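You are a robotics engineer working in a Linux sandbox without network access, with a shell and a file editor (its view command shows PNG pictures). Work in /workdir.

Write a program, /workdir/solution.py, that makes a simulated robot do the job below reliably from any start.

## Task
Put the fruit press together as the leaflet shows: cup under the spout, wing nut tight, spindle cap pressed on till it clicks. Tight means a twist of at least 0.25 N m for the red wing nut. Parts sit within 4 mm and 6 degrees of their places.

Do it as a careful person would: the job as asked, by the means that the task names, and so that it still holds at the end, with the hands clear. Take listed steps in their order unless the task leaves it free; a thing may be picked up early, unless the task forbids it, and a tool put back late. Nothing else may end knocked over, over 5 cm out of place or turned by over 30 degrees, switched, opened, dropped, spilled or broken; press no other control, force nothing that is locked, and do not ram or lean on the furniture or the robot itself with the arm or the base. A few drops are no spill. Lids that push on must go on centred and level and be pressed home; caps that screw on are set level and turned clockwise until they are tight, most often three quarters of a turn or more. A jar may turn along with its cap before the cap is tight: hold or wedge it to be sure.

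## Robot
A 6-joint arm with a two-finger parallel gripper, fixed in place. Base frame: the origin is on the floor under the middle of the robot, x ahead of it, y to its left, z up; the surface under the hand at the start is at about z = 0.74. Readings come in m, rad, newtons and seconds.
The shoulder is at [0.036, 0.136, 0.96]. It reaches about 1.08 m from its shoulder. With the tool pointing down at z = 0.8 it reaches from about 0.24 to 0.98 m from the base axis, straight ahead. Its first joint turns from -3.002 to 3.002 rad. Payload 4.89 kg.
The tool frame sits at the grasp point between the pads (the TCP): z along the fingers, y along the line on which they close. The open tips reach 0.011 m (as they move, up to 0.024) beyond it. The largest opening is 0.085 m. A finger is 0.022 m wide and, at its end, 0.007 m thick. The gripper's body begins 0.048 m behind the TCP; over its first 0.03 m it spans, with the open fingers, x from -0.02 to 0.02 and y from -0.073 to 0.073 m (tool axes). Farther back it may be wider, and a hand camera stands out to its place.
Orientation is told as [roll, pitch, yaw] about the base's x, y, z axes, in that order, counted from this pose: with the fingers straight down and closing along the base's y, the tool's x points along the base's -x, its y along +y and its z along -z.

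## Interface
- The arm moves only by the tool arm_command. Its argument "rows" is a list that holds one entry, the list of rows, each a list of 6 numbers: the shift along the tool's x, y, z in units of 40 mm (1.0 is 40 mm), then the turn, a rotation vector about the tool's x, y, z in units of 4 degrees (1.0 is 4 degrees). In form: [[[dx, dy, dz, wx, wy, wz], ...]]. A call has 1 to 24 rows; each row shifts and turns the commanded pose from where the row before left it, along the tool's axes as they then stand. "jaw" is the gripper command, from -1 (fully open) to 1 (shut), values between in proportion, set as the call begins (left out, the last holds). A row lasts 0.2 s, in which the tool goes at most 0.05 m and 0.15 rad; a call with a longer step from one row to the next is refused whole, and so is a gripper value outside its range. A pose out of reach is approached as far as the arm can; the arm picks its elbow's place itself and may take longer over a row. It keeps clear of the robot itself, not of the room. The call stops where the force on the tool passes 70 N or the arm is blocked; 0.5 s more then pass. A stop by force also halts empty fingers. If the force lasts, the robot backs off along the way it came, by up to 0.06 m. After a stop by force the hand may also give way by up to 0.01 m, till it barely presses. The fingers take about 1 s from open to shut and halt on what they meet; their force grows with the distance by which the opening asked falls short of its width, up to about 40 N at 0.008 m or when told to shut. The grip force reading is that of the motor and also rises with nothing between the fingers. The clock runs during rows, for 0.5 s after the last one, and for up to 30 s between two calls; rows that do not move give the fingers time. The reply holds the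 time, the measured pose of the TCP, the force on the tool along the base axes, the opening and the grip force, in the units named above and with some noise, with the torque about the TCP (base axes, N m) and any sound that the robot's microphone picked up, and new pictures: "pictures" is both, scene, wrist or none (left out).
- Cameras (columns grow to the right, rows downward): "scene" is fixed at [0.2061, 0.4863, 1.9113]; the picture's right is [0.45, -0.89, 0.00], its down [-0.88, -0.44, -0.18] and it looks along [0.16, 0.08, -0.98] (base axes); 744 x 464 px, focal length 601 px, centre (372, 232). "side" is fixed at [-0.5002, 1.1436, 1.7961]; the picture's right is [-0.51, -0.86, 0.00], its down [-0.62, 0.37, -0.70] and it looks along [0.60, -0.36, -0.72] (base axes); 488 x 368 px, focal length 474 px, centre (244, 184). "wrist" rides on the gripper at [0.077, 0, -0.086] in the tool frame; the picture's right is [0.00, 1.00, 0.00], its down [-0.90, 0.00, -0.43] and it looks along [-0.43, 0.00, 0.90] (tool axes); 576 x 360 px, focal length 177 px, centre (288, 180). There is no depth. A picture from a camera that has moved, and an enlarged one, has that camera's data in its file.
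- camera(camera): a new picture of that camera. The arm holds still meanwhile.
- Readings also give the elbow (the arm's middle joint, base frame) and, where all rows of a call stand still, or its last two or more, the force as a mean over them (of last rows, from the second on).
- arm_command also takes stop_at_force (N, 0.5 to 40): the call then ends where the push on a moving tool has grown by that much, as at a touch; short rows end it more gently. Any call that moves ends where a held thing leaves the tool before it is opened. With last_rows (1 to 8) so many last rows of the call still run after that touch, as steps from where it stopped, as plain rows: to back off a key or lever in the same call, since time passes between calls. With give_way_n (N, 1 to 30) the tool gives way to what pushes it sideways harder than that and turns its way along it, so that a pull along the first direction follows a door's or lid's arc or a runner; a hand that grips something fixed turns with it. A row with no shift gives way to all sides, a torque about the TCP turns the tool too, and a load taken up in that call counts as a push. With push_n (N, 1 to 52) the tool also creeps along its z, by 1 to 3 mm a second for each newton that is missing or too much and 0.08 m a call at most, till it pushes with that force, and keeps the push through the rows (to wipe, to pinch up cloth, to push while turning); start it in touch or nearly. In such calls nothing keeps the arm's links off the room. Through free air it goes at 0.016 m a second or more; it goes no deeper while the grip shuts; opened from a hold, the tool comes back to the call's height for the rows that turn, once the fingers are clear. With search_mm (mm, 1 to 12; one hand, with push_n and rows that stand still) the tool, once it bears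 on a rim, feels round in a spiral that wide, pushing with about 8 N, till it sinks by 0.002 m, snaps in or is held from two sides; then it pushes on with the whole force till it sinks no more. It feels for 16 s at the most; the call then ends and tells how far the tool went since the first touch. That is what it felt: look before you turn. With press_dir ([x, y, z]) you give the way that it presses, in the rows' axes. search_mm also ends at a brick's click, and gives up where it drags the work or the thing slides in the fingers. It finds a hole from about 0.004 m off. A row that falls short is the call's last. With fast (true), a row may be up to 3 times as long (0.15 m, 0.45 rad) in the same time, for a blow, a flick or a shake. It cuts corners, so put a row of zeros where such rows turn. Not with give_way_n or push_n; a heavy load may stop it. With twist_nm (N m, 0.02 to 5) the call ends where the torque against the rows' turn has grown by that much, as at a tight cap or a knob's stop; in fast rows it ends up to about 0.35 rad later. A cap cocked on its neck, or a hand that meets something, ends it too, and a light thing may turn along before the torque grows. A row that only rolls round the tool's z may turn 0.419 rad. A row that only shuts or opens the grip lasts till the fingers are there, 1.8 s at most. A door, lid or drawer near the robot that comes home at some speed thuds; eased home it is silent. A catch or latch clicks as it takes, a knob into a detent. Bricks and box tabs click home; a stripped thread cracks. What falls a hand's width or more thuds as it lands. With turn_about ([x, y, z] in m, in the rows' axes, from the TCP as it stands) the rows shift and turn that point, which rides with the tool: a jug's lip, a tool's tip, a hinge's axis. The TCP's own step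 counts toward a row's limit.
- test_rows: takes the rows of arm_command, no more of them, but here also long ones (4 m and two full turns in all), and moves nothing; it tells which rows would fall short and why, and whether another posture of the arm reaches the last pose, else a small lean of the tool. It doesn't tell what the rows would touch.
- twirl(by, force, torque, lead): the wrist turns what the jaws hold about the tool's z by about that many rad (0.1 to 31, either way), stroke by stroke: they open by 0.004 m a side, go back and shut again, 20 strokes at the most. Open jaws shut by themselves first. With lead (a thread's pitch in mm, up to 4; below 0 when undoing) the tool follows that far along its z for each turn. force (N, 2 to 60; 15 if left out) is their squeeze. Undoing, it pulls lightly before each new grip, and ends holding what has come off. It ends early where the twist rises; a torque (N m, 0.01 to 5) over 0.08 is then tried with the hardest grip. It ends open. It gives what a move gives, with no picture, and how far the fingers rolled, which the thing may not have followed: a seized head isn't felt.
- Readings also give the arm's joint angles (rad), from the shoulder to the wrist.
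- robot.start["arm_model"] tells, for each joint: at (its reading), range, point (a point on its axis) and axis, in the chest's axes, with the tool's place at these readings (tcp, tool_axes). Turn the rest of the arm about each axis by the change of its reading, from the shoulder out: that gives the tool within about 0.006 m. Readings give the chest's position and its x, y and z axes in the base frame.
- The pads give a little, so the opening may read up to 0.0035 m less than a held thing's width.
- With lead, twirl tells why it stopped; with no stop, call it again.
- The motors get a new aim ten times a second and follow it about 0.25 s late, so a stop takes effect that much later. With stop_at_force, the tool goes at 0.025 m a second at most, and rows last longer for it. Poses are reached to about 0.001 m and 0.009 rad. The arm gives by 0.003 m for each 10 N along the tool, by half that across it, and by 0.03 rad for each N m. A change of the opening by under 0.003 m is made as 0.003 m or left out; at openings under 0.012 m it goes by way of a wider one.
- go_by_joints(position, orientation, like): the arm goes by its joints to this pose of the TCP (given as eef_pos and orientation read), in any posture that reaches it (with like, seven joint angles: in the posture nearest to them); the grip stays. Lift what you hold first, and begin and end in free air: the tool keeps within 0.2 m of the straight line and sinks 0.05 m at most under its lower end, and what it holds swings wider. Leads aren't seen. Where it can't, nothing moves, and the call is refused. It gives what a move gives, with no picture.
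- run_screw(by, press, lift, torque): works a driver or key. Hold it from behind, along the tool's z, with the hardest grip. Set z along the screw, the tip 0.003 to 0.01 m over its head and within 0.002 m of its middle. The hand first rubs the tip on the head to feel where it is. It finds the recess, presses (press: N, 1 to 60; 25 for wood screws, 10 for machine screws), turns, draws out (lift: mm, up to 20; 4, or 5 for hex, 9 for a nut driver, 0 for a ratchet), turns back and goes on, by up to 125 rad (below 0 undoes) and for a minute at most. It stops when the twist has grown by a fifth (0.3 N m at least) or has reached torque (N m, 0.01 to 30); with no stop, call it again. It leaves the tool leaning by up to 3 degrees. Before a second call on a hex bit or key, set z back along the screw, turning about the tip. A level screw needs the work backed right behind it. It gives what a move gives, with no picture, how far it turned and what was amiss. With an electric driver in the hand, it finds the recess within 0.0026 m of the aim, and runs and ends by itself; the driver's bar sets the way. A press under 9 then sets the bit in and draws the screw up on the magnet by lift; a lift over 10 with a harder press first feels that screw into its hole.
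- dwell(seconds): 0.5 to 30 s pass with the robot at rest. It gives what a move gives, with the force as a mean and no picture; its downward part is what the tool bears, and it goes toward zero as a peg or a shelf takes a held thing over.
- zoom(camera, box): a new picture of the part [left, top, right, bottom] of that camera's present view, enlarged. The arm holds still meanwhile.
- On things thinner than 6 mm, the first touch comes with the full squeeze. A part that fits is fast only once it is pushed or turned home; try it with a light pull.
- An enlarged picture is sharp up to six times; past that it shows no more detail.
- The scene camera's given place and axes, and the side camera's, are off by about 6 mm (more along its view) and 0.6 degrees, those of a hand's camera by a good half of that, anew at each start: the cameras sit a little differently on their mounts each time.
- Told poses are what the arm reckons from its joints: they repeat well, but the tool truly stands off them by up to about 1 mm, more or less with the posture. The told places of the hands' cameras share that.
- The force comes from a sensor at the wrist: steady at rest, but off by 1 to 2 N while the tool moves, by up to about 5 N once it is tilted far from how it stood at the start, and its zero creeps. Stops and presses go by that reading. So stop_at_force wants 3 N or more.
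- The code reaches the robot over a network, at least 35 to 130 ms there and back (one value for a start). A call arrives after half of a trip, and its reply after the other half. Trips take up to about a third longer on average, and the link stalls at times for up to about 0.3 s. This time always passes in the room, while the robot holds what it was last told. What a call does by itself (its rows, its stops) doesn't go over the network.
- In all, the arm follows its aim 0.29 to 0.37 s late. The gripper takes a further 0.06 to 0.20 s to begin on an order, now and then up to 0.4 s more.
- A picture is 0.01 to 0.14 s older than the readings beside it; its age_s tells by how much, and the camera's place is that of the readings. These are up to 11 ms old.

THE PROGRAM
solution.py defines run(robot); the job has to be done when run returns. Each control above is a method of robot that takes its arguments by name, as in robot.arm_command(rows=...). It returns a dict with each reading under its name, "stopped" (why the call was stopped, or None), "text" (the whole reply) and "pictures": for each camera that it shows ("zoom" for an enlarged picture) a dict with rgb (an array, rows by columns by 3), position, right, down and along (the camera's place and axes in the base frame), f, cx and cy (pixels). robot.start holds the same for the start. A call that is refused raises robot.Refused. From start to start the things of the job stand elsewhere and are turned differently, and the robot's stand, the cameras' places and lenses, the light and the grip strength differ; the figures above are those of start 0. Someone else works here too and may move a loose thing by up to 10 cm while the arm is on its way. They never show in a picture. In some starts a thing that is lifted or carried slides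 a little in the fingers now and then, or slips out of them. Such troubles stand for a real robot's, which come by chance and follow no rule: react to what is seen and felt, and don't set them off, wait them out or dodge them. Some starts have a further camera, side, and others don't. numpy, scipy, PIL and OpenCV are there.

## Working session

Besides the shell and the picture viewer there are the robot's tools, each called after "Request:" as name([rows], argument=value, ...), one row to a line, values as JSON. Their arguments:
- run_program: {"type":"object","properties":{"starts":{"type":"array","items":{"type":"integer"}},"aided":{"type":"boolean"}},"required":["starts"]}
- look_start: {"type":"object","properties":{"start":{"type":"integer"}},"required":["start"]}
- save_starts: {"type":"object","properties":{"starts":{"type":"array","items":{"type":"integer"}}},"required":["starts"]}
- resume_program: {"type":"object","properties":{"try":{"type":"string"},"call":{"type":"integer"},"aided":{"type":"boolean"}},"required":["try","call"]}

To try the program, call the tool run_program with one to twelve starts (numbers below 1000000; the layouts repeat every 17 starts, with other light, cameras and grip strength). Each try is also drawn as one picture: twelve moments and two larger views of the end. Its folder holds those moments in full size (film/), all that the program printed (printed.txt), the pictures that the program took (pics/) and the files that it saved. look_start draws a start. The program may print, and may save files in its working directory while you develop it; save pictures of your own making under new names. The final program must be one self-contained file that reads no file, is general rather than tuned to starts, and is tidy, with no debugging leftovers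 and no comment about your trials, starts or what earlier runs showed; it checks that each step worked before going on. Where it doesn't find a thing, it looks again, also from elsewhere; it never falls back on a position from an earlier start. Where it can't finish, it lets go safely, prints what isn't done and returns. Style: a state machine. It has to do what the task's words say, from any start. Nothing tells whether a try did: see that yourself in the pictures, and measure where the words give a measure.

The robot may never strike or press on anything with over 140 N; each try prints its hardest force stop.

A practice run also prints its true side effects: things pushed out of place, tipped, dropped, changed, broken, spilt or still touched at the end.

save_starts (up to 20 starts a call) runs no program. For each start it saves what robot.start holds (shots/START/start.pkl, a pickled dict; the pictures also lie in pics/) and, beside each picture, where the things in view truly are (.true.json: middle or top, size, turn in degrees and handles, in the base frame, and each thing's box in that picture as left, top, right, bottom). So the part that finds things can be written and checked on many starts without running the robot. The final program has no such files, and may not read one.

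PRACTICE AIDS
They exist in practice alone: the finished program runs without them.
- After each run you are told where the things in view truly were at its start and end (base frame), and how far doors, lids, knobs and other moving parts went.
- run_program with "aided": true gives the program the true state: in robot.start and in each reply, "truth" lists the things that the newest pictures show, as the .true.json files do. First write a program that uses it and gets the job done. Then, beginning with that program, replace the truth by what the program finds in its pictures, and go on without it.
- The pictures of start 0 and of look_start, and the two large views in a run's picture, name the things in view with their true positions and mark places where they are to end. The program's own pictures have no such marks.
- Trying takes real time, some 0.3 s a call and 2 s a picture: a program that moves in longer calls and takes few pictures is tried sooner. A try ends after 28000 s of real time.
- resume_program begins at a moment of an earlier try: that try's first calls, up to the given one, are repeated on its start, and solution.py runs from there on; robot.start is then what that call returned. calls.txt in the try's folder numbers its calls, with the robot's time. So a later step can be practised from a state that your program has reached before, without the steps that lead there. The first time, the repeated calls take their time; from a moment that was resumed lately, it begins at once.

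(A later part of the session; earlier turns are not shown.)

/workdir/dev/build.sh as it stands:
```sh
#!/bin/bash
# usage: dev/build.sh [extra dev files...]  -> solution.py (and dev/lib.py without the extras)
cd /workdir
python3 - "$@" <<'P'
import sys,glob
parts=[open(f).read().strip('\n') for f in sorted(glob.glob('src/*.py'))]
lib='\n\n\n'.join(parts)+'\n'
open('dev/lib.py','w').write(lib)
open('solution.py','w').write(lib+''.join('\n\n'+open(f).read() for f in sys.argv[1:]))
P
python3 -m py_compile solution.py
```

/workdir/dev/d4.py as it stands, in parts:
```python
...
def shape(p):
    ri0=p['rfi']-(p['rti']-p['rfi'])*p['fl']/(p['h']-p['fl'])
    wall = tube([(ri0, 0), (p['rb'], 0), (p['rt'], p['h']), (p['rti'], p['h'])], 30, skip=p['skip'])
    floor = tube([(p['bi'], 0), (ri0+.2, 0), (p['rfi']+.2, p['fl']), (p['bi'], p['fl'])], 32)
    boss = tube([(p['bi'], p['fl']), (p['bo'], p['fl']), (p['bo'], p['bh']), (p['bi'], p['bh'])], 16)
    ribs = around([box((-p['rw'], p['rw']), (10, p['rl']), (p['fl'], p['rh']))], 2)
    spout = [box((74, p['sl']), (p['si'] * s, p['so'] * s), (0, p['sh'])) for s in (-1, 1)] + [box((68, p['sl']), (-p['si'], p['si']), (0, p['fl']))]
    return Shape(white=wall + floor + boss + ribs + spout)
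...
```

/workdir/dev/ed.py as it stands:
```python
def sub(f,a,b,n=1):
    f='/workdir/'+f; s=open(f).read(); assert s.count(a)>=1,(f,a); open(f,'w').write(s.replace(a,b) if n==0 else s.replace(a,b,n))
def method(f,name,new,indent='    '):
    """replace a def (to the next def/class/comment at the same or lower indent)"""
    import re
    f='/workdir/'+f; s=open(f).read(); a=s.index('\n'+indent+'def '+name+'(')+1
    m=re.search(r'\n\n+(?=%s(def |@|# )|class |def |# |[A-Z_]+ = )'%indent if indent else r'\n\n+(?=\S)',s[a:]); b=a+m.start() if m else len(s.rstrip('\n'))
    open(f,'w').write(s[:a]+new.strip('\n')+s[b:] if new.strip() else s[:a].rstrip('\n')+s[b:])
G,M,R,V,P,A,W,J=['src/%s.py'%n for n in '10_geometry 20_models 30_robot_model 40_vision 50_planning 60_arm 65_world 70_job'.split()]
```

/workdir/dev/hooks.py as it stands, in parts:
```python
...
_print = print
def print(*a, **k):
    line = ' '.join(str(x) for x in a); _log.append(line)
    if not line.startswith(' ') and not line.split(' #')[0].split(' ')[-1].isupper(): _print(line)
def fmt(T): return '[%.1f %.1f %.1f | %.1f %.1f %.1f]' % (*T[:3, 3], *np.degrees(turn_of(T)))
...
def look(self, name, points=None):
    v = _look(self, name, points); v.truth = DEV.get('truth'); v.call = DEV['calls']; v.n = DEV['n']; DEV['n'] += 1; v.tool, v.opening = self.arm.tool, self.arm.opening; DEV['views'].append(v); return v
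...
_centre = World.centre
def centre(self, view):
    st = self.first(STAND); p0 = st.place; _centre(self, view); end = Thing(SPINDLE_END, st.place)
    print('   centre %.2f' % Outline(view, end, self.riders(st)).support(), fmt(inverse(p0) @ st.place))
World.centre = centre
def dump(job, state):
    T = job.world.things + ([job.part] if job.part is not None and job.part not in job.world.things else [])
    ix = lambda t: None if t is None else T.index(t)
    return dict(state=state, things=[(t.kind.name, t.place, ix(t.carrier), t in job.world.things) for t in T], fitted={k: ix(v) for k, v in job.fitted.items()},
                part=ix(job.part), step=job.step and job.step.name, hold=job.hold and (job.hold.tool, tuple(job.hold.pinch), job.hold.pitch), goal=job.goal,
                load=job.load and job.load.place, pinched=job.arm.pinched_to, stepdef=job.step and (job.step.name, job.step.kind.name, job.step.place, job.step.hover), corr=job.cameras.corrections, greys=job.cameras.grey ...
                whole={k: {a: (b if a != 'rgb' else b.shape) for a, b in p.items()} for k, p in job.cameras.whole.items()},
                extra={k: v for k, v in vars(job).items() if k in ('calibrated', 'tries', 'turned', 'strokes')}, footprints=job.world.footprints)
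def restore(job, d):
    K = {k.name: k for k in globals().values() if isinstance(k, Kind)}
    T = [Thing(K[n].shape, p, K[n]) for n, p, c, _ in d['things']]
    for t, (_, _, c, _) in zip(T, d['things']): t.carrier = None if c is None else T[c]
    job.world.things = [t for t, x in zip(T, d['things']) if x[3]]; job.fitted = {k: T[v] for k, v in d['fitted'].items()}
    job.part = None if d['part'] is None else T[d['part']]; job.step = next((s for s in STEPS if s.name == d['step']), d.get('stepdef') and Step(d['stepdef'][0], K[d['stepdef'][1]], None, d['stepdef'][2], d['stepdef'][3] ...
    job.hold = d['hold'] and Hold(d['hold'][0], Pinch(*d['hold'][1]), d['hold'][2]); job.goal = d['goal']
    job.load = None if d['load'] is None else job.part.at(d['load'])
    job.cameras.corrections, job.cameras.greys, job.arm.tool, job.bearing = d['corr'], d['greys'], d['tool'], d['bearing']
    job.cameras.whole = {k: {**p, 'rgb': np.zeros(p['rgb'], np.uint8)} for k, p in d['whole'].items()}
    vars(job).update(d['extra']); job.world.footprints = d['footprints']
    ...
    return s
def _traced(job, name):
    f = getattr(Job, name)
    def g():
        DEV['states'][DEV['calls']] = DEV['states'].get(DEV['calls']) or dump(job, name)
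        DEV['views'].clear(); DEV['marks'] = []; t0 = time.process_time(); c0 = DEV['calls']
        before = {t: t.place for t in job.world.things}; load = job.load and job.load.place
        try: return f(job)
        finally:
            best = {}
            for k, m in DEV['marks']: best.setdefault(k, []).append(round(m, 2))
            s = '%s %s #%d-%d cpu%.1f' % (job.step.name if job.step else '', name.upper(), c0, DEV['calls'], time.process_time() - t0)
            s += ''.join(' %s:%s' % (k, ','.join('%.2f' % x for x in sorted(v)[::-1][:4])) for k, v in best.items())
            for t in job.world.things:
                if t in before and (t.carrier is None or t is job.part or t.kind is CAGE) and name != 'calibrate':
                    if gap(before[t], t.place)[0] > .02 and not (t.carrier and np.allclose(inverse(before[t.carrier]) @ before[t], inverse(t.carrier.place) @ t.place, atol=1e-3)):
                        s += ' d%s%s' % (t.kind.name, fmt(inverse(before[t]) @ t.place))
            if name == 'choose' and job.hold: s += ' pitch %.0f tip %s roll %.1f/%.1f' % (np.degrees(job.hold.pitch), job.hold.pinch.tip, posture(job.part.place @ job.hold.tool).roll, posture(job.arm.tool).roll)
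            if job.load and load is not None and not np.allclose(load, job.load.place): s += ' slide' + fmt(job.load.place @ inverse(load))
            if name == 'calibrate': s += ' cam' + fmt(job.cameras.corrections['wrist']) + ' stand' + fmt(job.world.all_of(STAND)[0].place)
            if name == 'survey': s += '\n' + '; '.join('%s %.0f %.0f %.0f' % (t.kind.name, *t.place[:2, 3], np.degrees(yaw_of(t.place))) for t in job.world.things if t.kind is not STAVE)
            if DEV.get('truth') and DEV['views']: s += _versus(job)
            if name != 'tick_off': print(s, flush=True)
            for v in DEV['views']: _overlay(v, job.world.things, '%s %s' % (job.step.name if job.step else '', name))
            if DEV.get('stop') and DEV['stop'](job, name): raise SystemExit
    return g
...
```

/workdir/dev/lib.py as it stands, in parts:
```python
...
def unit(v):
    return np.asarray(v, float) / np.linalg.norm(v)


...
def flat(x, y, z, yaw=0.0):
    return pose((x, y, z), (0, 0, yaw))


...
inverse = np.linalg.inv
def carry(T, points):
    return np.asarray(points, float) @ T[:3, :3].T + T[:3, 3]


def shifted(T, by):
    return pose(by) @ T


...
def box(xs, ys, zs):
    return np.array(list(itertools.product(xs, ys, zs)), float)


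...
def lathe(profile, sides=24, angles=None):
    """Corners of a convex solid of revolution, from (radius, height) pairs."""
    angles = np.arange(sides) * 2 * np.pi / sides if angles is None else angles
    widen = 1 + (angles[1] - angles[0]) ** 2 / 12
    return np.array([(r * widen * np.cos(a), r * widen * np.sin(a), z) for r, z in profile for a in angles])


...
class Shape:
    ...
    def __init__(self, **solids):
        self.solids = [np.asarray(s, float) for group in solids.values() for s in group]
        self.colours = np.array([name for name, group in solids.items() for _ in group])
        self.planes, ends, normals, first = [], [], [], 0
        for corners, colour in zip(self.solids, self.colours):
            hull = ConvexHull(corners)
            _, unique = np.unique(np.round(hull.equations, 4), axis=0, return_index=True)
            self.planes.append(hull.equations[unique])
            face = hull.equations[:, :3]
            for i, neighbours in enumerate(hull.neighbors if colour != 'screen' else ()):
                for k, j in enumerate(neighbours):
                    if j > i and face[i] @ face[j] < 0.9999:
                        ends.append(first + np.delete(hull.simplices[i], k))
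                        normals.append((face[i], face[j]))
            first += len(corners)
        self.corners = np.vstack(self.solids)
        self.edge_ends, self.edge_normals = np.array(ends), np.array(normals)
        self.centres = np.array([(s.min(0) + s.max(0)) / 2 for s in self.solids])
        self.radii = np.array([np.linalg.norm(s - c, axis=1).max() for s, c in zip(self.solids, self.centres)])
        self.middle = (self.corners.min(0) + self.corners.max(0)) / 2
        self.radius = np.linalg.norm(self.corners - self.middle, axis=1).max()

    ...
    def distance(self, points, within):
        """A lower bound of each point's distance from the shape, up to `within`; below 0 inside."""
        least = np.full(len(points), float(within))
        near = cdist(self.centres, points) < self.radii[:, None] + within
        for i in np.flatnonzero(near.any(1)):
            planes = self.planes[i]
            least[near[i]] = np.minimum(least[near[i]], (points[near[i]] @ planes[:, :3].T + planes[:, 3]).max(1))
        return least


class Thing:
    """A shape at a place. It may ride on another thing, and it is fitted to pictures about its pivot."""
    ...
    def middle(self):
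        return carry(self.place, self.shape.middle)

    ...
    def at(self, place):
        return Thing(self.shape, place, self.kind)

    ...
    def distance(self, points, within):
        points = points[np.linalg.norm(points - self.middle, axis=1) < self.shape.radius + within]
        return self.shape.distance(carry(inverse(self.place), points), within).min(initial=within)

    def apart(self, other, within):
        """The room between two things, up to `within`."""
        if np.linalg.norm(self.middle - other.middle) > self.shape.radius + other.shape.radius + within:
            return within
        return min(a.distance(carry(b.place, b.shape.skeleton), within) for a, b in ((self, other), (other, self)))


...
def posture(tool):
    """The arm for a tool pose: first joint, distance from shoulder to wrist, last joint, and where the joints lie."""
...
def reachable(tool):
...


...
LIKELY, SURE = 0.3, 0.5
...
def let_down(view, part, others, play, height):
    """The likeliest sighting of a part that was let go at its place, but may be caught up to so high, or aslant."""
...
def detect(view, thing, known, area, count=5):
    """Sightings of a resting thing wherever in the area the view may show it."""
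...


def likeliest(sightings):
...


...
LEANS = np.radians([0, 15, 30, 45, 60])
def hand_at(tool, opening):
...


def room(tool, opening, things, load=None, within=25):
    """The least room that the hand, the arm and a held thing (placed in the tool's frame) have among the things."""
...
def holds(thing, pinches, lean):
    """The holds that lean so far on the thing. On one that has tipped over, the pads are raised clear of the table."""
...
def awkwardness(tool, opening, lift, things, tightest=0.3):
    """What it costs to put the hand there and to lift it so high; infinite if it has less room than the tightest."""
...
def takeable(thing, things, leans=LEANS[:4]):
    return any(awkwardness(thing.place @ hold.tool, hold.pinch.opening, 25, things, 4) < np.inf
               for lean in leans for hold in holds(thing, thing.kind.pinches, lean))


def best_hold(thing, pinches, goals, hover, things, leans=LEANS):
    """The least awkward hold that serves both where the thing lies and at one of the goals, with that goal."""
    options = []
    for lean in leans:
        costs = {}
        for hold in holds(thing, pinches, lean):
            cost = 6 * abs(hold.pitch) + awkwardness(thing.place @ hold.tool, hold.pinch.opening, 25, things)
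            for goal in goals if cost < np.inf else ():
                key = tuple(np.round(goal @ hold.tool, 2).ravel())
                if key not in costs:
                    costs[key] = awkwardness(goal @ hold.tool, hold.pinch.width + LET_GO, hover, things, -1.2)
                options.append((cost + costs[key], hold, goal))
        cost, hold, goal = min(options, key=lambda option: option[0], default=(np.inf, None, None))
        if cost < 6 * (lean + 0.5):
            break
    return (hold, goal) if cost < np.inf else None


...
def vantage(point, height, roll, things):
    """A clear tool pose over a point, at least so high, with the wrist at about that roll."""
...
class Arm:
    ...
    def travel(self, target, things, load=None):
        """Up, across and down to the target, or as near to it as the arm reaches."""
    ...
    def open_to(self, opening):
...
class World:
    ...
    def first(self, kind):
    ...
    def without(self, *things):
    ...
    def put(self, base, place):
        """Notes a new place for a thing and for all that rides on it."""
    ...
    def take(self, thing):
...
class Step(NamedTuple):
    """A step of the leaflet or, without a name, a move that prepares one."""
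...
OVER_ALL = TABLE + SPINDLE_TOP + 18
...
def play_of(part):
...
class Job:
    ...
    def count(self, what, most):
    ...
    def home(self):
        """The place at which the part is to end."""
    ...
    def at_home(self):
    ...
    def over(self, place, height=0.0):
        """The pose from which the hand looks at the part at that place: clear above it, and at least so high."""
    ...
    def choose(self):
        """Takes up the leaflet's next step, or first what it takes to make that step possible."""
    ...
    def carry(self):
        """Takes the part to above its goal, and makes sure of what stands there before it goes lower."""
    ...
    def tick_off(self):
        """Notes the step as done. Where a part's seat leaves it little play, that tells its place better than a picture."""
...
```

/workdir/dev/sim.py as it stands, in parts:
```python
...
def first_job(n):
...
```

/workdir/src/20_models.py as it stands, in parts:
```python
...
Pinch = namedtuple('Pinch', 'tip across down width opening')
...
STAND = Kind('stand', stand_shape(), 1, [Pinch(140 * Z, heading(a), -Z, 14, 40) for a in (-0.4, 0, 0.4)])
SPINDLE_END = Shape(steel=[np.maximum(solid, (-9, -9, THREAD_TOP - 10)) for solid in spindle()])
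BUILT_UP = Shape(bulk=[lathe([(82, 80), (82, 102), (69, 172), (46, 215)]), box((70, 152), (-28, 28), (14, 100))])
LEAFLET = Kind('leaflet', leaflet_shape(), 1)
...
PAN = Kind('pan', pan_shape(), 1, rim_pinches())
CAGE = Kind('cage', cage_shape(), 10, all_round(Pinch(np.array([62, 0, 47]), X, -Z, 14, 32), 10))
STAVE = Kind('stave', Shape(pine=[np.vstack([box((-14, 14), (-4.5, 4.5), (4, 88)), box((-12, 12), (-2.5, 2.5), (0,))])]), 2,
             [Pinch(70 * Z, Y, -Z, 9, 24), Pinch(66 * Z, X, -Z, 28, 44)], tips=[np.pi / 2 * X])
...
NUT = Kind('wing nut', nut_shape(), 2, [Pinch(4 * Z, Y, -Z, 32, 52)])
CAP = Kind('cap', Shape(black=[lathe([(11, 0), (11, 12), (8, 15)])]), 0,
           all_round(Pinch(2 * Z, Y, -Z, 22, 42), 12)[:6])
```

```bash
cd /workdir/dev && cat > _e.py <<'E'
from ed import *
sub(G,"""        near = cdist(self.centres, points) < self.radii[:, None] + within
        for i in np.flatnonzero(near.any(1)):
            planes = self.planes[i]
            least[near[i]] = np.minimum(least[near[i]], (points[near[i]] @ planes[:, :3].T + planes[:, 3]).max(1))
""","""        outside = cdist(self.centres, points) - self.radii[:, None]
        for i in np.flatnonzero((outside < within).any(1)):
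            planes, near = self.planes[i], outside[i] < within
            bound = np.maximum((points[near] @ planes[:, :3].T + planes[:, 3]).max(1), outside[i, near])
            least[near] = np.minimum(least[near], bound)
""")
E
python3 _e.py; ./build.sh; cat > _t.py <<'E'
from sim import *
j=first_job(10); w=j.world; st=w.first(STAND)
for z in (54.5,53,52,51,50,49,47):
    h=next(holds(w.first(CAGE),[Pinch(np.array([62,0,z]),X,-Z,14,32)],0))
    print(z,[round(room(st.place@flat(0,0,84,a)@h.tool,17.5,[st]),1) for a in (0,1,2)])
cap=w.first(CAP); lasting=[t for t in w.things if not t.kind.pinches]+[st,Thing(BUILT_UP,st.place)]
print(cap.place[:3,3],st.place[:3,3],takeable(cap,lasting))
for lean in LEANS:
    for h in holds(cap,CAP.pinches,lean):
        a=awkwardness(cap.place@h.tool,42,25,lasting,4)
        if a<np.inf: print(np.degrees(h.pitch),round(a,1),round(room(cap.place@h.tool,42,lasting[-1:]),1),posture(cap.place@h.tool).roll)
E
python3 _t.py
```

```text
54.5 [np.float64(1.8), np.float64(1.8), np.float64(1.8)]
53 [np.float64(1.1), np.float64(1.1), np.float64(1.1)]
52 [np.float64(0.6), np.float64(0.6), np.float64(0.6)]
51 [np.float64(0.1), np.float64(0.1), np.float64(0.1)]
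50 [np.float64(-0.5), np.float64(-0.4), np.float64(-0.4)]
49 [np.float64(-1.0), np.float64(-0.9), np.float64(-0.9)]
47 [np.float64(-2.0), np.float64(-2.0), np.float64(-1.9)]
[402.82 880.44 740.  ] [379.73 670.3  740.  ] False
```

```bash
cd /workdir/dev && sed -i 's/np.array(\[62, 0, 47\])/np.array([62, 0, 52.5])/' ../src/20_models.py && ./build.sh && cat > _t.py <<'E'
from sim import *
j=first_job(10); w=j.world; st=w.first(STAND)
cap=w.first(CAP); print([(t.kind.name,t.middle[:2].round()) for t in w.things if t.kind is not STAVE])
for lean in LEANS:
    for h in holds(cap,CAP.pinches,lean):
        T=cap.place@h.tool
        if reachable(T) and reachable(shifted(T,25*Z)) and room(T,42,[])>0: print(np.degrees(h.pitch).round(),'str %.0f'%posture(T).stretch,[(t.kind.name,round(room(T,42,[t]),1)) for t in w.without(cap)+[Thing(BUILT_UP,st.place,STAND)] if room(T,42,[t])<room(T,42,[])-.01 or room(T,42,[t])<5][:6],round(room(T,42,[]),1))
E
python3 _t.py
```

```text
[('stand', array([415., 693.])), ('rack', array([644., 558.])), ('leaflet', array([636., 871.])), ('pan', array([258., 952.])), ('cage', array([ 89., 806.])), ('cup', array([349., 440.])), ('plate', array([498., 398.])), ('wing nut', array([242., 585.])), ('board', array([574., 465.])), ('board', array([778., 252.])), ('block', array([651., 269.])), ('block', array([694., 164.])), ('cap', array([403., 880.]))]
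-15.0 str 787 [('stand', np.float64(-6.4)), ('rack', np.float64(3.8)), ('stave', np.float64(3.8)), ('stave', np.float64(3.8)), ('stave', np.float64(3.8)), ('stave', np.float64(3.8))] 3.8
-15.0 str 787 [('stand', np.float64(-6.4)), ('rack', np.float64(3.8)), ('stave', np.float64(3.8)), ('stave', np.float64(3.8)), ('stave', np.float64(3.8)), ('stave', np.float64(3.8))] 3.8
-15.0 str 773 [('stand', np.float64(-11.7)), ('rack', np.float64(3.8)), ('stave', np.float64(3.8)), ('stave', np.float64(3.8)), ('stave', np.float64(3.8)), ('stave', np.float64(3.8))] 3.8
-15.0 str 776 [('stand', np.float64(-5.2)), ('rack', np.float64(3.8)), ('stave', np.float64(3.8)), ('stave', np.float64(3.8)), ('stave', np.float64(3.8)), ('stave', np.float64(3.8))] 3.8
-15.0 str 776 [('stand', np.float64(-5.2)), ('rack', np.float64(3.8)), ('stave', np.float64(3.8)), ('stave', np.float64(3.8)), ('stave', np.float64(3.8)), ('stave', np.float64(3.8))] 3.8
-15.0 str 796 [('stand', np.float64(3.8)), ('rack', np.float64(3.8)), ('stave', np.float64(3.8)), ('stave', np.float64(3.8)), ('stave', np.float64(3.8)), ('stave', np.float64(3.8))] 3.8
-15.0 str 796 [('stand', np.float64(3.8)), ('rack', np.float64(3.8)), ('stave', np.float64(3.8)), ('stave', np.float64(3.8)), ('stave', np.float64(3.8)), ('stave', np.float64(3.8))] 3.8
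-30.0 str 799 [('stand', np.float64(-8.4)), ('rack', np.float64(3.6)), ('stave', np.float64(3.6)), ('stave', np.float64(3.6)), ('stave', np.float64(3.6)), ('stave', np.float64(3.6))] 3.6
-30.0 str 799 [('stand', np.float64(-8.4)), ('rack', np.float64(3.6)), ('stave', np.float64(3.6)), ('stave', np.float64(3.6)), ('stave', np.float64(3.6)), ('stave', np.float64(3.6))] 3.6
-30.0 str 748 [('stand', np.float64(-48.3)), ('rack', np.float64(3.6)), ('stave', np.float64(3.6)), ('stave', np.float64(3.6)), ('stave', np.float64(3.6)), ('stave', np.float64(3.6))] 3.6
-30.0 str 748 [('stand', np.float64(-48.3)), ('rack', np.float64(3.6)), ('stave', np.float64(3.6)), ('stave', np.float64(3.6)), ('stave', np.float64(3.6)), ('stave', np.float64(3.6))] 3.6
-30.0 str 722 [('stand', np.float64(-35.6)), ('rack', np.float64(3.6)), ('stave', np.float64(3.6)), ('stave', np.float64(3.6)), ('stave', np.float64(3.6)), ('stave', np.float64(3.6))] 3.6
-30.0 str 726 [('stand', np.float64(-46.8)), ('rack', np.float64(3.6)), ('stave', np.float64(3.6)), ('stave', np.float64(3.6)), ('stave', np.float64(3.6)), ('stave', np.float64(3.6))] 3.6
-30.0 str 726 [('stand', np.float64(-46.8)), ('rack', np.float64(3.6)), ('stave', np.float64(3.6)), ('stave', np.float64(3.6)), ('stave', np.float64(3.6)), ('stave', np.float64(3.6))] 3.6
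-30.0 str 763 [('stand', np.float64(-32.0)), ('rack', np.float64(3.6)), ('stave', np.float64(3.6)), ('stave', np.float64(3.6)), ('stave', np.float64(3.6)), ('stave', np.float64(3.6))] 3.6
-30.0 str 763 [('stand', np.float64(-32.0)), ('rack', np.float64(3.6)), ('stave', np.float64(3.6)), ('stave', np.float64(3.6)), ('stave', np.float64(3.6)), ('stave', np.float64(3.6))] 3.6
-45.0 str 792 [('stand', np.float64(3.3)), ('rack', np.float64(3.3)), ('stave', np.float64(3.3)), ('stave', np.float64(3.3)), ('stave', np.float64(3.3)), ('stave', np.float64(3.3))] 3.3
-45.0 str 792 [('stand', np.float64(3.3)), ('rack', np.float64(3.3)), ('stave', np.float64(3.3)), ('stave', np.float64(3.3)), ('stave', np.float64(3.3)), ('stave', np.float64(3.3))] 3.3
-45.0 str 727 [('stand', np.float64(-27.5)), ('rack', np.float64(3.3)), ('stave', np.float64(3.3)), ('stave', np.float64(3.3)), ('stave', np.float64(3.3)), ('stave', np.float64(3.3))] 3.3
-45.0 str 727 [('stand', np.float64(-27.5)), ('rack', np.float64(3.3)), ('stave', np.float64(3.3)), ('stave', np.float64(3.3)), ('stave', np.float64(3.3)), ('stave', np.float64(3.3))] 3.3
-45.0 str 690 [('stand', np.float64(-2.4)), ('rack', np.float64(3.3)), ('stave', np.float64(3.3)), ('stave', np.float64(3.3)), ('stave', np.float64(3.3)), ('stave', np.float64(3.3))] 3.3
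-45.0 str 695 [('stand', np.float64(-52.0)), ('rack', np.float64(3.3)), ('stave', np.float64(3.3)), ('stave', np.float64(3.3)), ('stave', np.float64(3.3)), ('stave', np.float64(3.3))] 3.3
-45.0 str 695 [('stand', np.float64(-52.0)), ('rack', np.float64(3.3)), ('stave', np.float64(3.3)), ('stave', np.float64(3.3)), ('stave', np.float64(3.3)), ('stave', np.float64(3.3))] 3.3
-45.0 str 740 [('stand', np.float64(-3.0)), ('rack', np.float64(3.3)), ('stave', np.float64(3.3)), ('stave', np.float64(3.3)), ('stave', np.float64(3.3)), ('stave', np.float64(3.3))] 3.3
-45.0 str 740 [('stand', np.float64(-3.0)), ('rack', np.float64(3.3)), ('stave', np.float64(3.3)), ('stave', np.float64(3.3)), ('stave', np.float64(3.3)), ('stave', np.float64(3.3))] 3.3
-60.0 str 798 [('stand', np.float64(2.9)), ('rack', np.float64(2.9)), ('stave', np.float64(2.9)), ('stave', np.float64(2.9)), ('stave', np.float64(2.9)), ('stave', np.float64(2.9))] 2.9
-60.0 str 730 [('stand', np.float64(-37.2)), ('rack', np.float64(2.9)), ('stave', np.float64(2.9)), ('stave', np.float64(2.9)), ('stave', np.float64(2.9)), ('stave', np.float64(2.9))] 2.9
-60.0 str 689 [('stand', np.float64(-49.9)), ('rack', np.float64(2.6)), ('stave', np.float64(2.6)), ('stave', np.float64(2.6)), ('stave', np.float64(2.6)), ('stave', np.float64(2.6))] 2.6
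-60.0 str 735 [('stand', np.float64(-17.1)), ('rack', np.float64(2.9)), ('stave', np.float64(-8.4)), ('stave', np.float64(-4.3)), ('stave', np.float64(-0.4)), ('stave', np.float64(2.9))] 2.9
```

```bash
cd /workdir/dev && cat > _e.py <<'E'
from ed import *
sub(P,"25, things, 4) < np.inf","25, things) < np.inf")
sub(M,"lathe([(82, 80), (82, 102), (69, 172), (46, 215)]), box((70, 152), (-28, 28), (14, 100))","lathe([(90, 75), (90, 110), (77, 180), (50, 222)]), box((70, 160), (-36, 36), (14, 108))")
E
python3 _e.py; ./build.sh; (python3 sim.py 'range(0,17,2)' > /tmp/s0.txt 2>&1 & python3 sim.py 'range(1,17,2)' > /tmp/s1.txt 2>&1; wait); cat /tmp/s0.txt /tmp/s1.txt | sed 's/board(25\/1) //g; s/block(19\/2) //g; s/plate(11\/9) //; s/wing (7\/4) cap/cap/'
```

```text
0 None cup(16/15) pan L15(2/12) cage L15(25/3) ^board(22/18 w70) ^board(19/17) cap(4/4) ok cpu1
2 None cup(25/15) pan(2/11) cage L-15(25/3) ^board(19/17) ^board(19/17) cap(4/4) ok cpu1
4 None cup(25/15) pan(2/11) cage(25/1) ^board(19/17) ^board(19/17) cap(4/4) ok cpu0
6 None cup(25/15) pan(2/11) cage L-15(25/3) ^board(19/17) ^board(22/18 w70) cap(4/4) ok cpu1
8 None ~wing (7/4) ~stand(25/25) cup(25/15) pan L-15(-9/12) cage(25/1) ^board(19/17) ^board(22/18 w70) cap(4/4) ok cpu0
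10 None ~cap L-15(4/2) cup(25/15) pan(2/11) cage(25/1) ^board(22/18 w70) ^board(22/18 w70) cap(4/4) ok cpu0
12 None cup(25/15) pan(2/11) cage L-15(25/3) ^board(22/18 w70) ^board L15(22/17 w70) cap(4/4) ok cpu1
14 None ~wing (7/4) ~stand(25/25) cup(22/15) pan(2/11) cage L-15(25/3) ^board(16/17) ~board L-45(11/17) ^board(22/18 w70) block(9/2) cap(4/4) ok cpu0
16 None cup(25/15) pan(2/11) cage(25/1) stave L-15(25/4) ^board(22/18 w70) ^board(19/17) cap(4/4) ok cpu1
1 None cup(25/15) pan(2/11) cage(25/1) ^board(19/17) ^board(19/17) block(11/2) cap(4/4) ok cpu1
3 None ~stand(25/25) cup(25/15) pan(2/11) cage L-15(25/3) stave L-15(25/4) ^board(19/17) ^board(20/18 w70) cap L-15(4/4) ok cpu1
5 None cup(25/15) pan(1/11) cage(25/1) stave L-15(18/4) stave L-15(18/4) stave L-15(18/4) stave L-30(25/4) ^board(19/17) ^board(22/18 w70) ~block L30(11/9) cap L30(4/4) ok cpu1
7 None cup(25/15) pan(2/11) cage L-15(25/3) ^board(19/17) ^board L15(22/17 w70) cap(4/4) ok cpu0
9 None cup(17/15) pan(2/11) cage L-15(25/3) ^board(22/18 w70) ^board(19/17) cap(4/4) ok cpu1
11 None cup(25/15) pan(2/11) cage(25/1) ^board(22/18 w70) ^board(19/17) cap(4/4) ok cpu1
13 None cup(22/15) pan(2/11) cage(25/1) ^board(22/18 w70) ^board L-30(22/17 w70) cap(4/4) ok cpu0
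15 None cup(25/15) pan(2/11) cage(25/1) ^board(19/17) ^board(22/18 w70) cap(4/4) ok cpu1
```

```bash
cd /workdir/dev && cat > _t.py <<'E'
from sim import *
j=first_job(8); w=j.world
for _ in range(4):
    j.choose(); st,p=j.step,j.part
    if p.kind is PAN: break
    w.put(p,j.home()); p.carrier=st.base and w.first(st.base)
    if st.name: j.tick_off()
T=p.place@j.hold.tool; J=posture(T).joints; arm=np.vstack([np.linspace(a, b + 15 * unit(b - a), 12) for a, b in zip(J, J[1:])])
for t in w.without(p):
    r=[room(T,22,[t],within=x) for x in (15,25)]
    if min(r)<1.5: print(t.kind.name,r,[t.distance(arm,x+48)-48 for x in (15,25)],hand_at(T,22).apart(t,25),cdist(arm,carry(t.place,t.shape.skeleton)).min())
E
python3 _t.py
```

```text
leaflet [np.float64(2.233409979605426), np.float64(-9.49992624961547)] [np.float64(15.0), np.float64(-9.49992624961547)] 25 118.0419228038045
```

```bash
cd /workdir/dev && cat > _e.py <<'E'
from ed import *
sub(G,"""        outside = cdist(self.centres, points) - self.radii[:, None]
        for i in np.flatnonzero((outside < within).any(1)):
            planes, near = self.planes[i], outside[i] < within
            bound = np.maximum((points[near] @ planes[:, :3].T + planes[:, 3]).max(1), outside[i, near])
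            least[near] = np.minimum(least[near], bound)
""","""        near = cdist(self.centres, points) < self.radii[:, None] + within
        for i in np.flatnonzero(near.any(1)):
            from_faces = (points[near[i]] @ self.planes[i][:, :3].T + self.planes[i][:, 3]).max(1)
            from_box = np.linalg.norm(np.maximum(abs(points[near[i]] - self.centres[i]) - self.halves[i], 0), axis=1)
            least[near[i]] = np.minimum(least[near[i]], np.where(from_faces > 0, np.maximum(from_faces, from_box), from_faces))
""")
sub(G,"        self.radii = np.array(","        self.halves = np.array([np.ptp(s, axis=0) / 2 for s in self.solids])\n        self.radii = np.array(")
sub(P,"        if cost < 6 * (lean + 0.5):","        if cost < 6 * lean + 4.5:")
E
python3 _e.py; ./build.sh; python3 _t.py; (python3 sim.py 'range(0,17,2)' '[None,1,2,3,4,5]' > /tmp/s0.txt 2>&1 & python3 sim.py 'range(1,17,2)' '[None,1,2,3,4,5]' > /tmp/s1.txt 2>&1; wait); cat /tmp/s0.txt /tmp/s1.txt | sed 's/board(25\/1) //g; s/block(19\/2) //g; s/plate(11\/9) //; s/wing (7\/4) cap/cap/; s/([-0-9\/ w]*)//g; s/ cpu[01]$//'
```

```text
0 None cup pan L15 cage ^board ^board wing  cap ok
0 1 pan L15 *plate@616* ok
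0 2 pan L15 *block@679* ok
0 3 pan L15 *block@621* ok
0 4 pan L15 *board@576* ok
0 5 pan L15 *board@544* ok
2 None cup pan cage ^board ^board wing  cap ok
2 201 *cage@806* ok
2 202 *pan@882* ok
2 203 *cage@823* ok
2 204 *board@665* ok
2 205 *wing nut@831* wing  L-15 ok
4 None cup pan cage ^board ^board wing  cap ok
4 401 *plate@653* ok
4 402 *board@815* ok
4 403 *board@751* ok
4 404 *cap@854* ok
4 405 *cup@512* ok
6 None cup pan cage ^board ^board wing  cap ok
6 601 *cage@704* ok
6 602 *pan@887* ok
6 603 *stand@731* ok
6 604 *pan@959* ok
6 605 *pan@1026* ok
8 None ~wing  ~stand cup pan cage ^board ^board wing  cap ok
8 801 ~wing  ~stand *plate@635* ok
8 802 ~wing  ~stand *cup@623* ok
8 803 ~wing  ~stand *block@696* ok
8 804 ~wing  ~stand *plate@622* ok
8 805 ~wing  ~stand *cage@775* ok
10 None ~cap L-15 cup pan cage ^board ^board wing  cap ok
10 1001 ~cap L-15 *block@671* ok
10 1002 ~cap L-15 *board@681* ok
10 1003 ~cap L-15 *cage@798* ok
10 1004 ~cap L-15 *board@813* ok
10 1005 ~cap L-15 *plate@633* ok
12 None cup pan cage ^board ^board L15 wing  cap ok
12 1201 ^board L15 *block@690* ok
12 1202 *board@995* ^board L30 ok
12 1203 ^board L15 *cap@712* ok
12 1204 *board@954* ^board L15 ok
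12 1205 *rack@761* ^board L15 ok
14 None ~wing  ~stand cup pan cage ^board ~board L-45 ^board block wing  cap ok
14 1401 ~wing  ~stand ~board L-45 *block@704* ok
14 1402 ~wing  ~stand *pan@840* ~board L-45 ok
14 1403 ~wing  ~stand ~board L-45 *block@783* ok
14 1404 ~wing  ~stand ~board L-45 *block@667* ok
14 1405 *stand@866* ~stand L-15 ~wing  L-15 ~stand ^board L-45 ok
16 None cup pan cage stave L-15 ^board ^board wing  cap ok
16 1601 *cage@728* stave L-15 ok
16 1602 *cup@570* stave L-15 ok
16 1603 stave L-15 *block@721* ok
16 1604 stave L-15 *block@730* ok
16 1605 stave L-15 *board@692* ok
1 None cup pan cage ^board ^board block wing  cap ok
1 101 *cage@772* ok
1 102 *plate@670* ok
1 103 *wing nut@767* ok
1 104 *board@658* ok
1 105 *cage@890* ok
3 None ~stand cup pan cage stave L-15 ^board ^board wing  cap L-15 ok
3 301 ~stand *pan@986* stave L-15 cap L-15 ok
3 302 ~stand stave L-15 *block@789* cap L-15 ok
3 303 ~stand *cup@556* stave L-15 cap L-15 ok
3 304 ~stand stave L-15 *block@727* cap L-15 ok
3 305 ~stand *cage@742* stave L-15 cap L-15 ok
5 None cup pan cage stave L-15 stave L-15 stave L-15 stave L-30 ^board ^board ~block L30 block wing  cap L30 ok
5 501 stave L-15 stave L-15 stave L-15 stave L-30 *block@708* ~block L30 cap L30 ok
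5 502 *pan@1070* ~pan L30 stave L-15 stave L-15 stave L-15 stave L-30 ~block L30 cap L30 ok cpu2
5 503 *cage@767* stave L-15 stave L-15 stave L-15 stave L-30 ~block L30 cap L30 ok
5 504 stave L-15 stave L-15 stave L-15 stave L-30 *block@702* ~block L30 cap L30 ok
5 505 stave L-15 stave L-15 stave L-15 stave L-30 *block@1102* GIVEUP the block lies where the hand can't take it
7 None cup pan cage ^board ^board L15 wing  cap ok
7 701 *stand@785* pan L-15 ^board L-45 ok
7 702 *rack@788* ^board L15 ok
7 703 ^board L15 *cap@565* ok
7 704 *board@607* ^board L15 ok
7 705 *pan@933* ^board L15 ok
9 None cup pan cage ^board ^board wing  cap ok
9 901 *board@555* ok
9 902 *board@861* ok
9 903 *block@583* ok
9 904 *cap@501* ok
9 905 *wing nut@593* wing  L15 ok
11 None cup pan cage ^board ^board wing  cap ok
11 1101 *pan@943* ok
11 1102 *cup@540* ok
11 1103 *plate@496* ok
11 1104 *block@597* ok
11 1105 *cap@793* ok
13 None cup pan cage ^board ^board L-30 wing  cap ok
13 1301 *rack@831* ^board L-30 ok
13 1302 ^board L-30 *plate@656* ok
13 1303 ^board L-30 *wing nut@566* ok
13 1304 ^board L-30 *cap@716* ok
13 1305 *board@1026* ^board L-30 ok
15 None cup pan cage ^board ^board wing  cap ok
15 1501 *cap@731* ok
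15 1502 *rack@866* ok
15 1503 *pan@1073* pan L-15 ok
15 1504 *block@631* ok
15 1505 *board@693* ok
```

```bash
cd /workdir && sed -n '108,135p' runs/017_start0/calls.txt | cut -c1-150; tail -2 runs/017_start0/calls.txt; python3 - <<'E'
import re
s=open('/workdir/dev/hooks.py').read()
s=s.replace("stepdef=job.step and (job.step.name, job.step.kind.name, job.step.place, job.step.hover)","stepdef=job.step and (job.step.name, job.step.kind.name, job.step.base and job.step.base.name, job.step.place, job.step.hover, job.step.short)")
s=s.replace("d.get('stepdef') and Step(d['stepdef'][0], K[d['stepdef'][1]], None, d['stepdef'][2], d['stepdef'][3]))","d.get('stepdef') and Step(d['stepdef'][0], K[d['stepdef'][1]], K.get(d['stepdef'][2]), *d['stepdef'][3:]))")
s=s.replace("job.step.name if job.step else ''","_name(job)")
s=s.replace("def _traced(job, name):","def _name(job): return '' if not job.step else job.step.name or ('^' if job.step.base else '~') + job.step.kind.name\ndef _traced(job, name):")
s=s.replace("p0 = st.place; _centre(self, view); end","p0 = st.place; ok = _centre(self, view); end")
s=s.replace("fmt(inverse(p0) @ st.place))\n","fmt(inverse(p0) @ st.place)); return ok\n")
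s=s.replace("if not line.startswith(' ') and not line.split(' #')[0].split(' ')[-1].isupper(): _print(line)","if line.startswith(('Giving', 'Not fitted', 'The press', '!')): _print(line)")
open('/workdir/dev/hooks.py','w').write(s)
E
dev/build.sh dev/hooks.py; python3 -m pyflakes dev/lib.py 2>/dev/null | head; sed -n '/def retrieve/,/def finish/p' src/70_job.py | head -5
```

```text
108 267.1 s arm_command
109 269.4 s arm_command
110 269.5 s zoom
111 271.3 s arm_command
112 276.2 s arm_command
113 276.4 s zoom
114 278.4 s arm_command
115 278.5 s zoom
116 280.1 s arm_command
117 282.6 s arm_command
118 284.2 s arm_command
119 286.1 s arm_command
120 291.2 s arm_command
121 291.4 s zoom
122 299.3 s arm_command
123 299.4 s zoom
124 306.8 s arm_command
125 307.0 s zoom
126 308.7 s arm_command
127 314.2 s arm_command
128 314.3 s camera
129 319.8 s arm_command
130 321.3 s arm_command
131 323.6 s arm_command
132 323.7 s zoom
133 325.6 s arm_command
134 329.7 s arm_command
135 329.9 s zoom
569 1180.2 s arm_command
570 1183.6 s arm_command
    def retrieve(self):
        """Finds a part that has gone astray: at or above its last place, or lying on the table near where it fell."""
        arm, world, part = self.arm, self.world, self.part
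        self.count('lost the part', 8)
        fell = part.at(part.place if self.lost_at is None else self.lost_at)
```

```bash
cd /workdir/dev && cat > _e.py <<'E'
from ed import *
method(J,'retrieve','''
    def retrieve(self):
        """Finds a part that has gone astray: at its last place, at or above its seat, or on the table near where it fell."""
        arm, world, part, step, home = self.arm, self.world, self.part, self.step, self.home()
        self.count('lost the part', 8)
        fell = part.at(part.place if self.lost_at is None else self.lost_at)
        others, self.lost_at = world.without(part), None
        world.things[:] = others + [part]
        over_seat = bool(step.name) and np.linalg.norm((fell.place - home)[:2, 3]) < 40
        for roll in 0, 2, -2:
            arm.travel(vantage(fell.middle, max(OVER_ALL, fell.middle[2] + 140), roll, world.things), world.things)
            view = self.look([part, fell], 130)
            last = let_down(view, part, others, play_of(part), 3)
            caught = let_down(view, part.at(home), others, play_of(part), step.hover) if over_seat else last
            lying = [seen for rest in part.kind.rests for seen in detect(view, part.at(rest), others, (fell.middle, 170))]
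            mark, seen = likeliest([last, caught] + [s for s in lying if all(s.thing.apart(t, 1) > -3 for t in others)])
            if mark > 1.3 * LIKELY:
                part.place = seen.place
                if seen is not last.thing:
                    part.carrier = world.first(step.base) if seen is caught.thing else None
                if not (over_seat and part.carrier) or part.kind is NUT or np.linalg.norm((part.place - home)[:2, 3]) > 15:
                    return self.choose
                if self.at_home():
                    return self.press if part.kind is CAP and not arm.clicked else self.tick_off
                pinch = carry(inverse(home) @ part.place, self.hold.pinch.tip) - self.hold.pinch.tip
                part.place = shifted(home, pinch[2] * Z)
                arm.open_to(self.hold.pinch.opening)
                arm.travel(self.over(part.place), others)
                return self.grasp
        world.take(part)
        return self.survey
''')
E
python3 _e.py; ./build.sh dev/hooks.py
```

```text
(no output)
```

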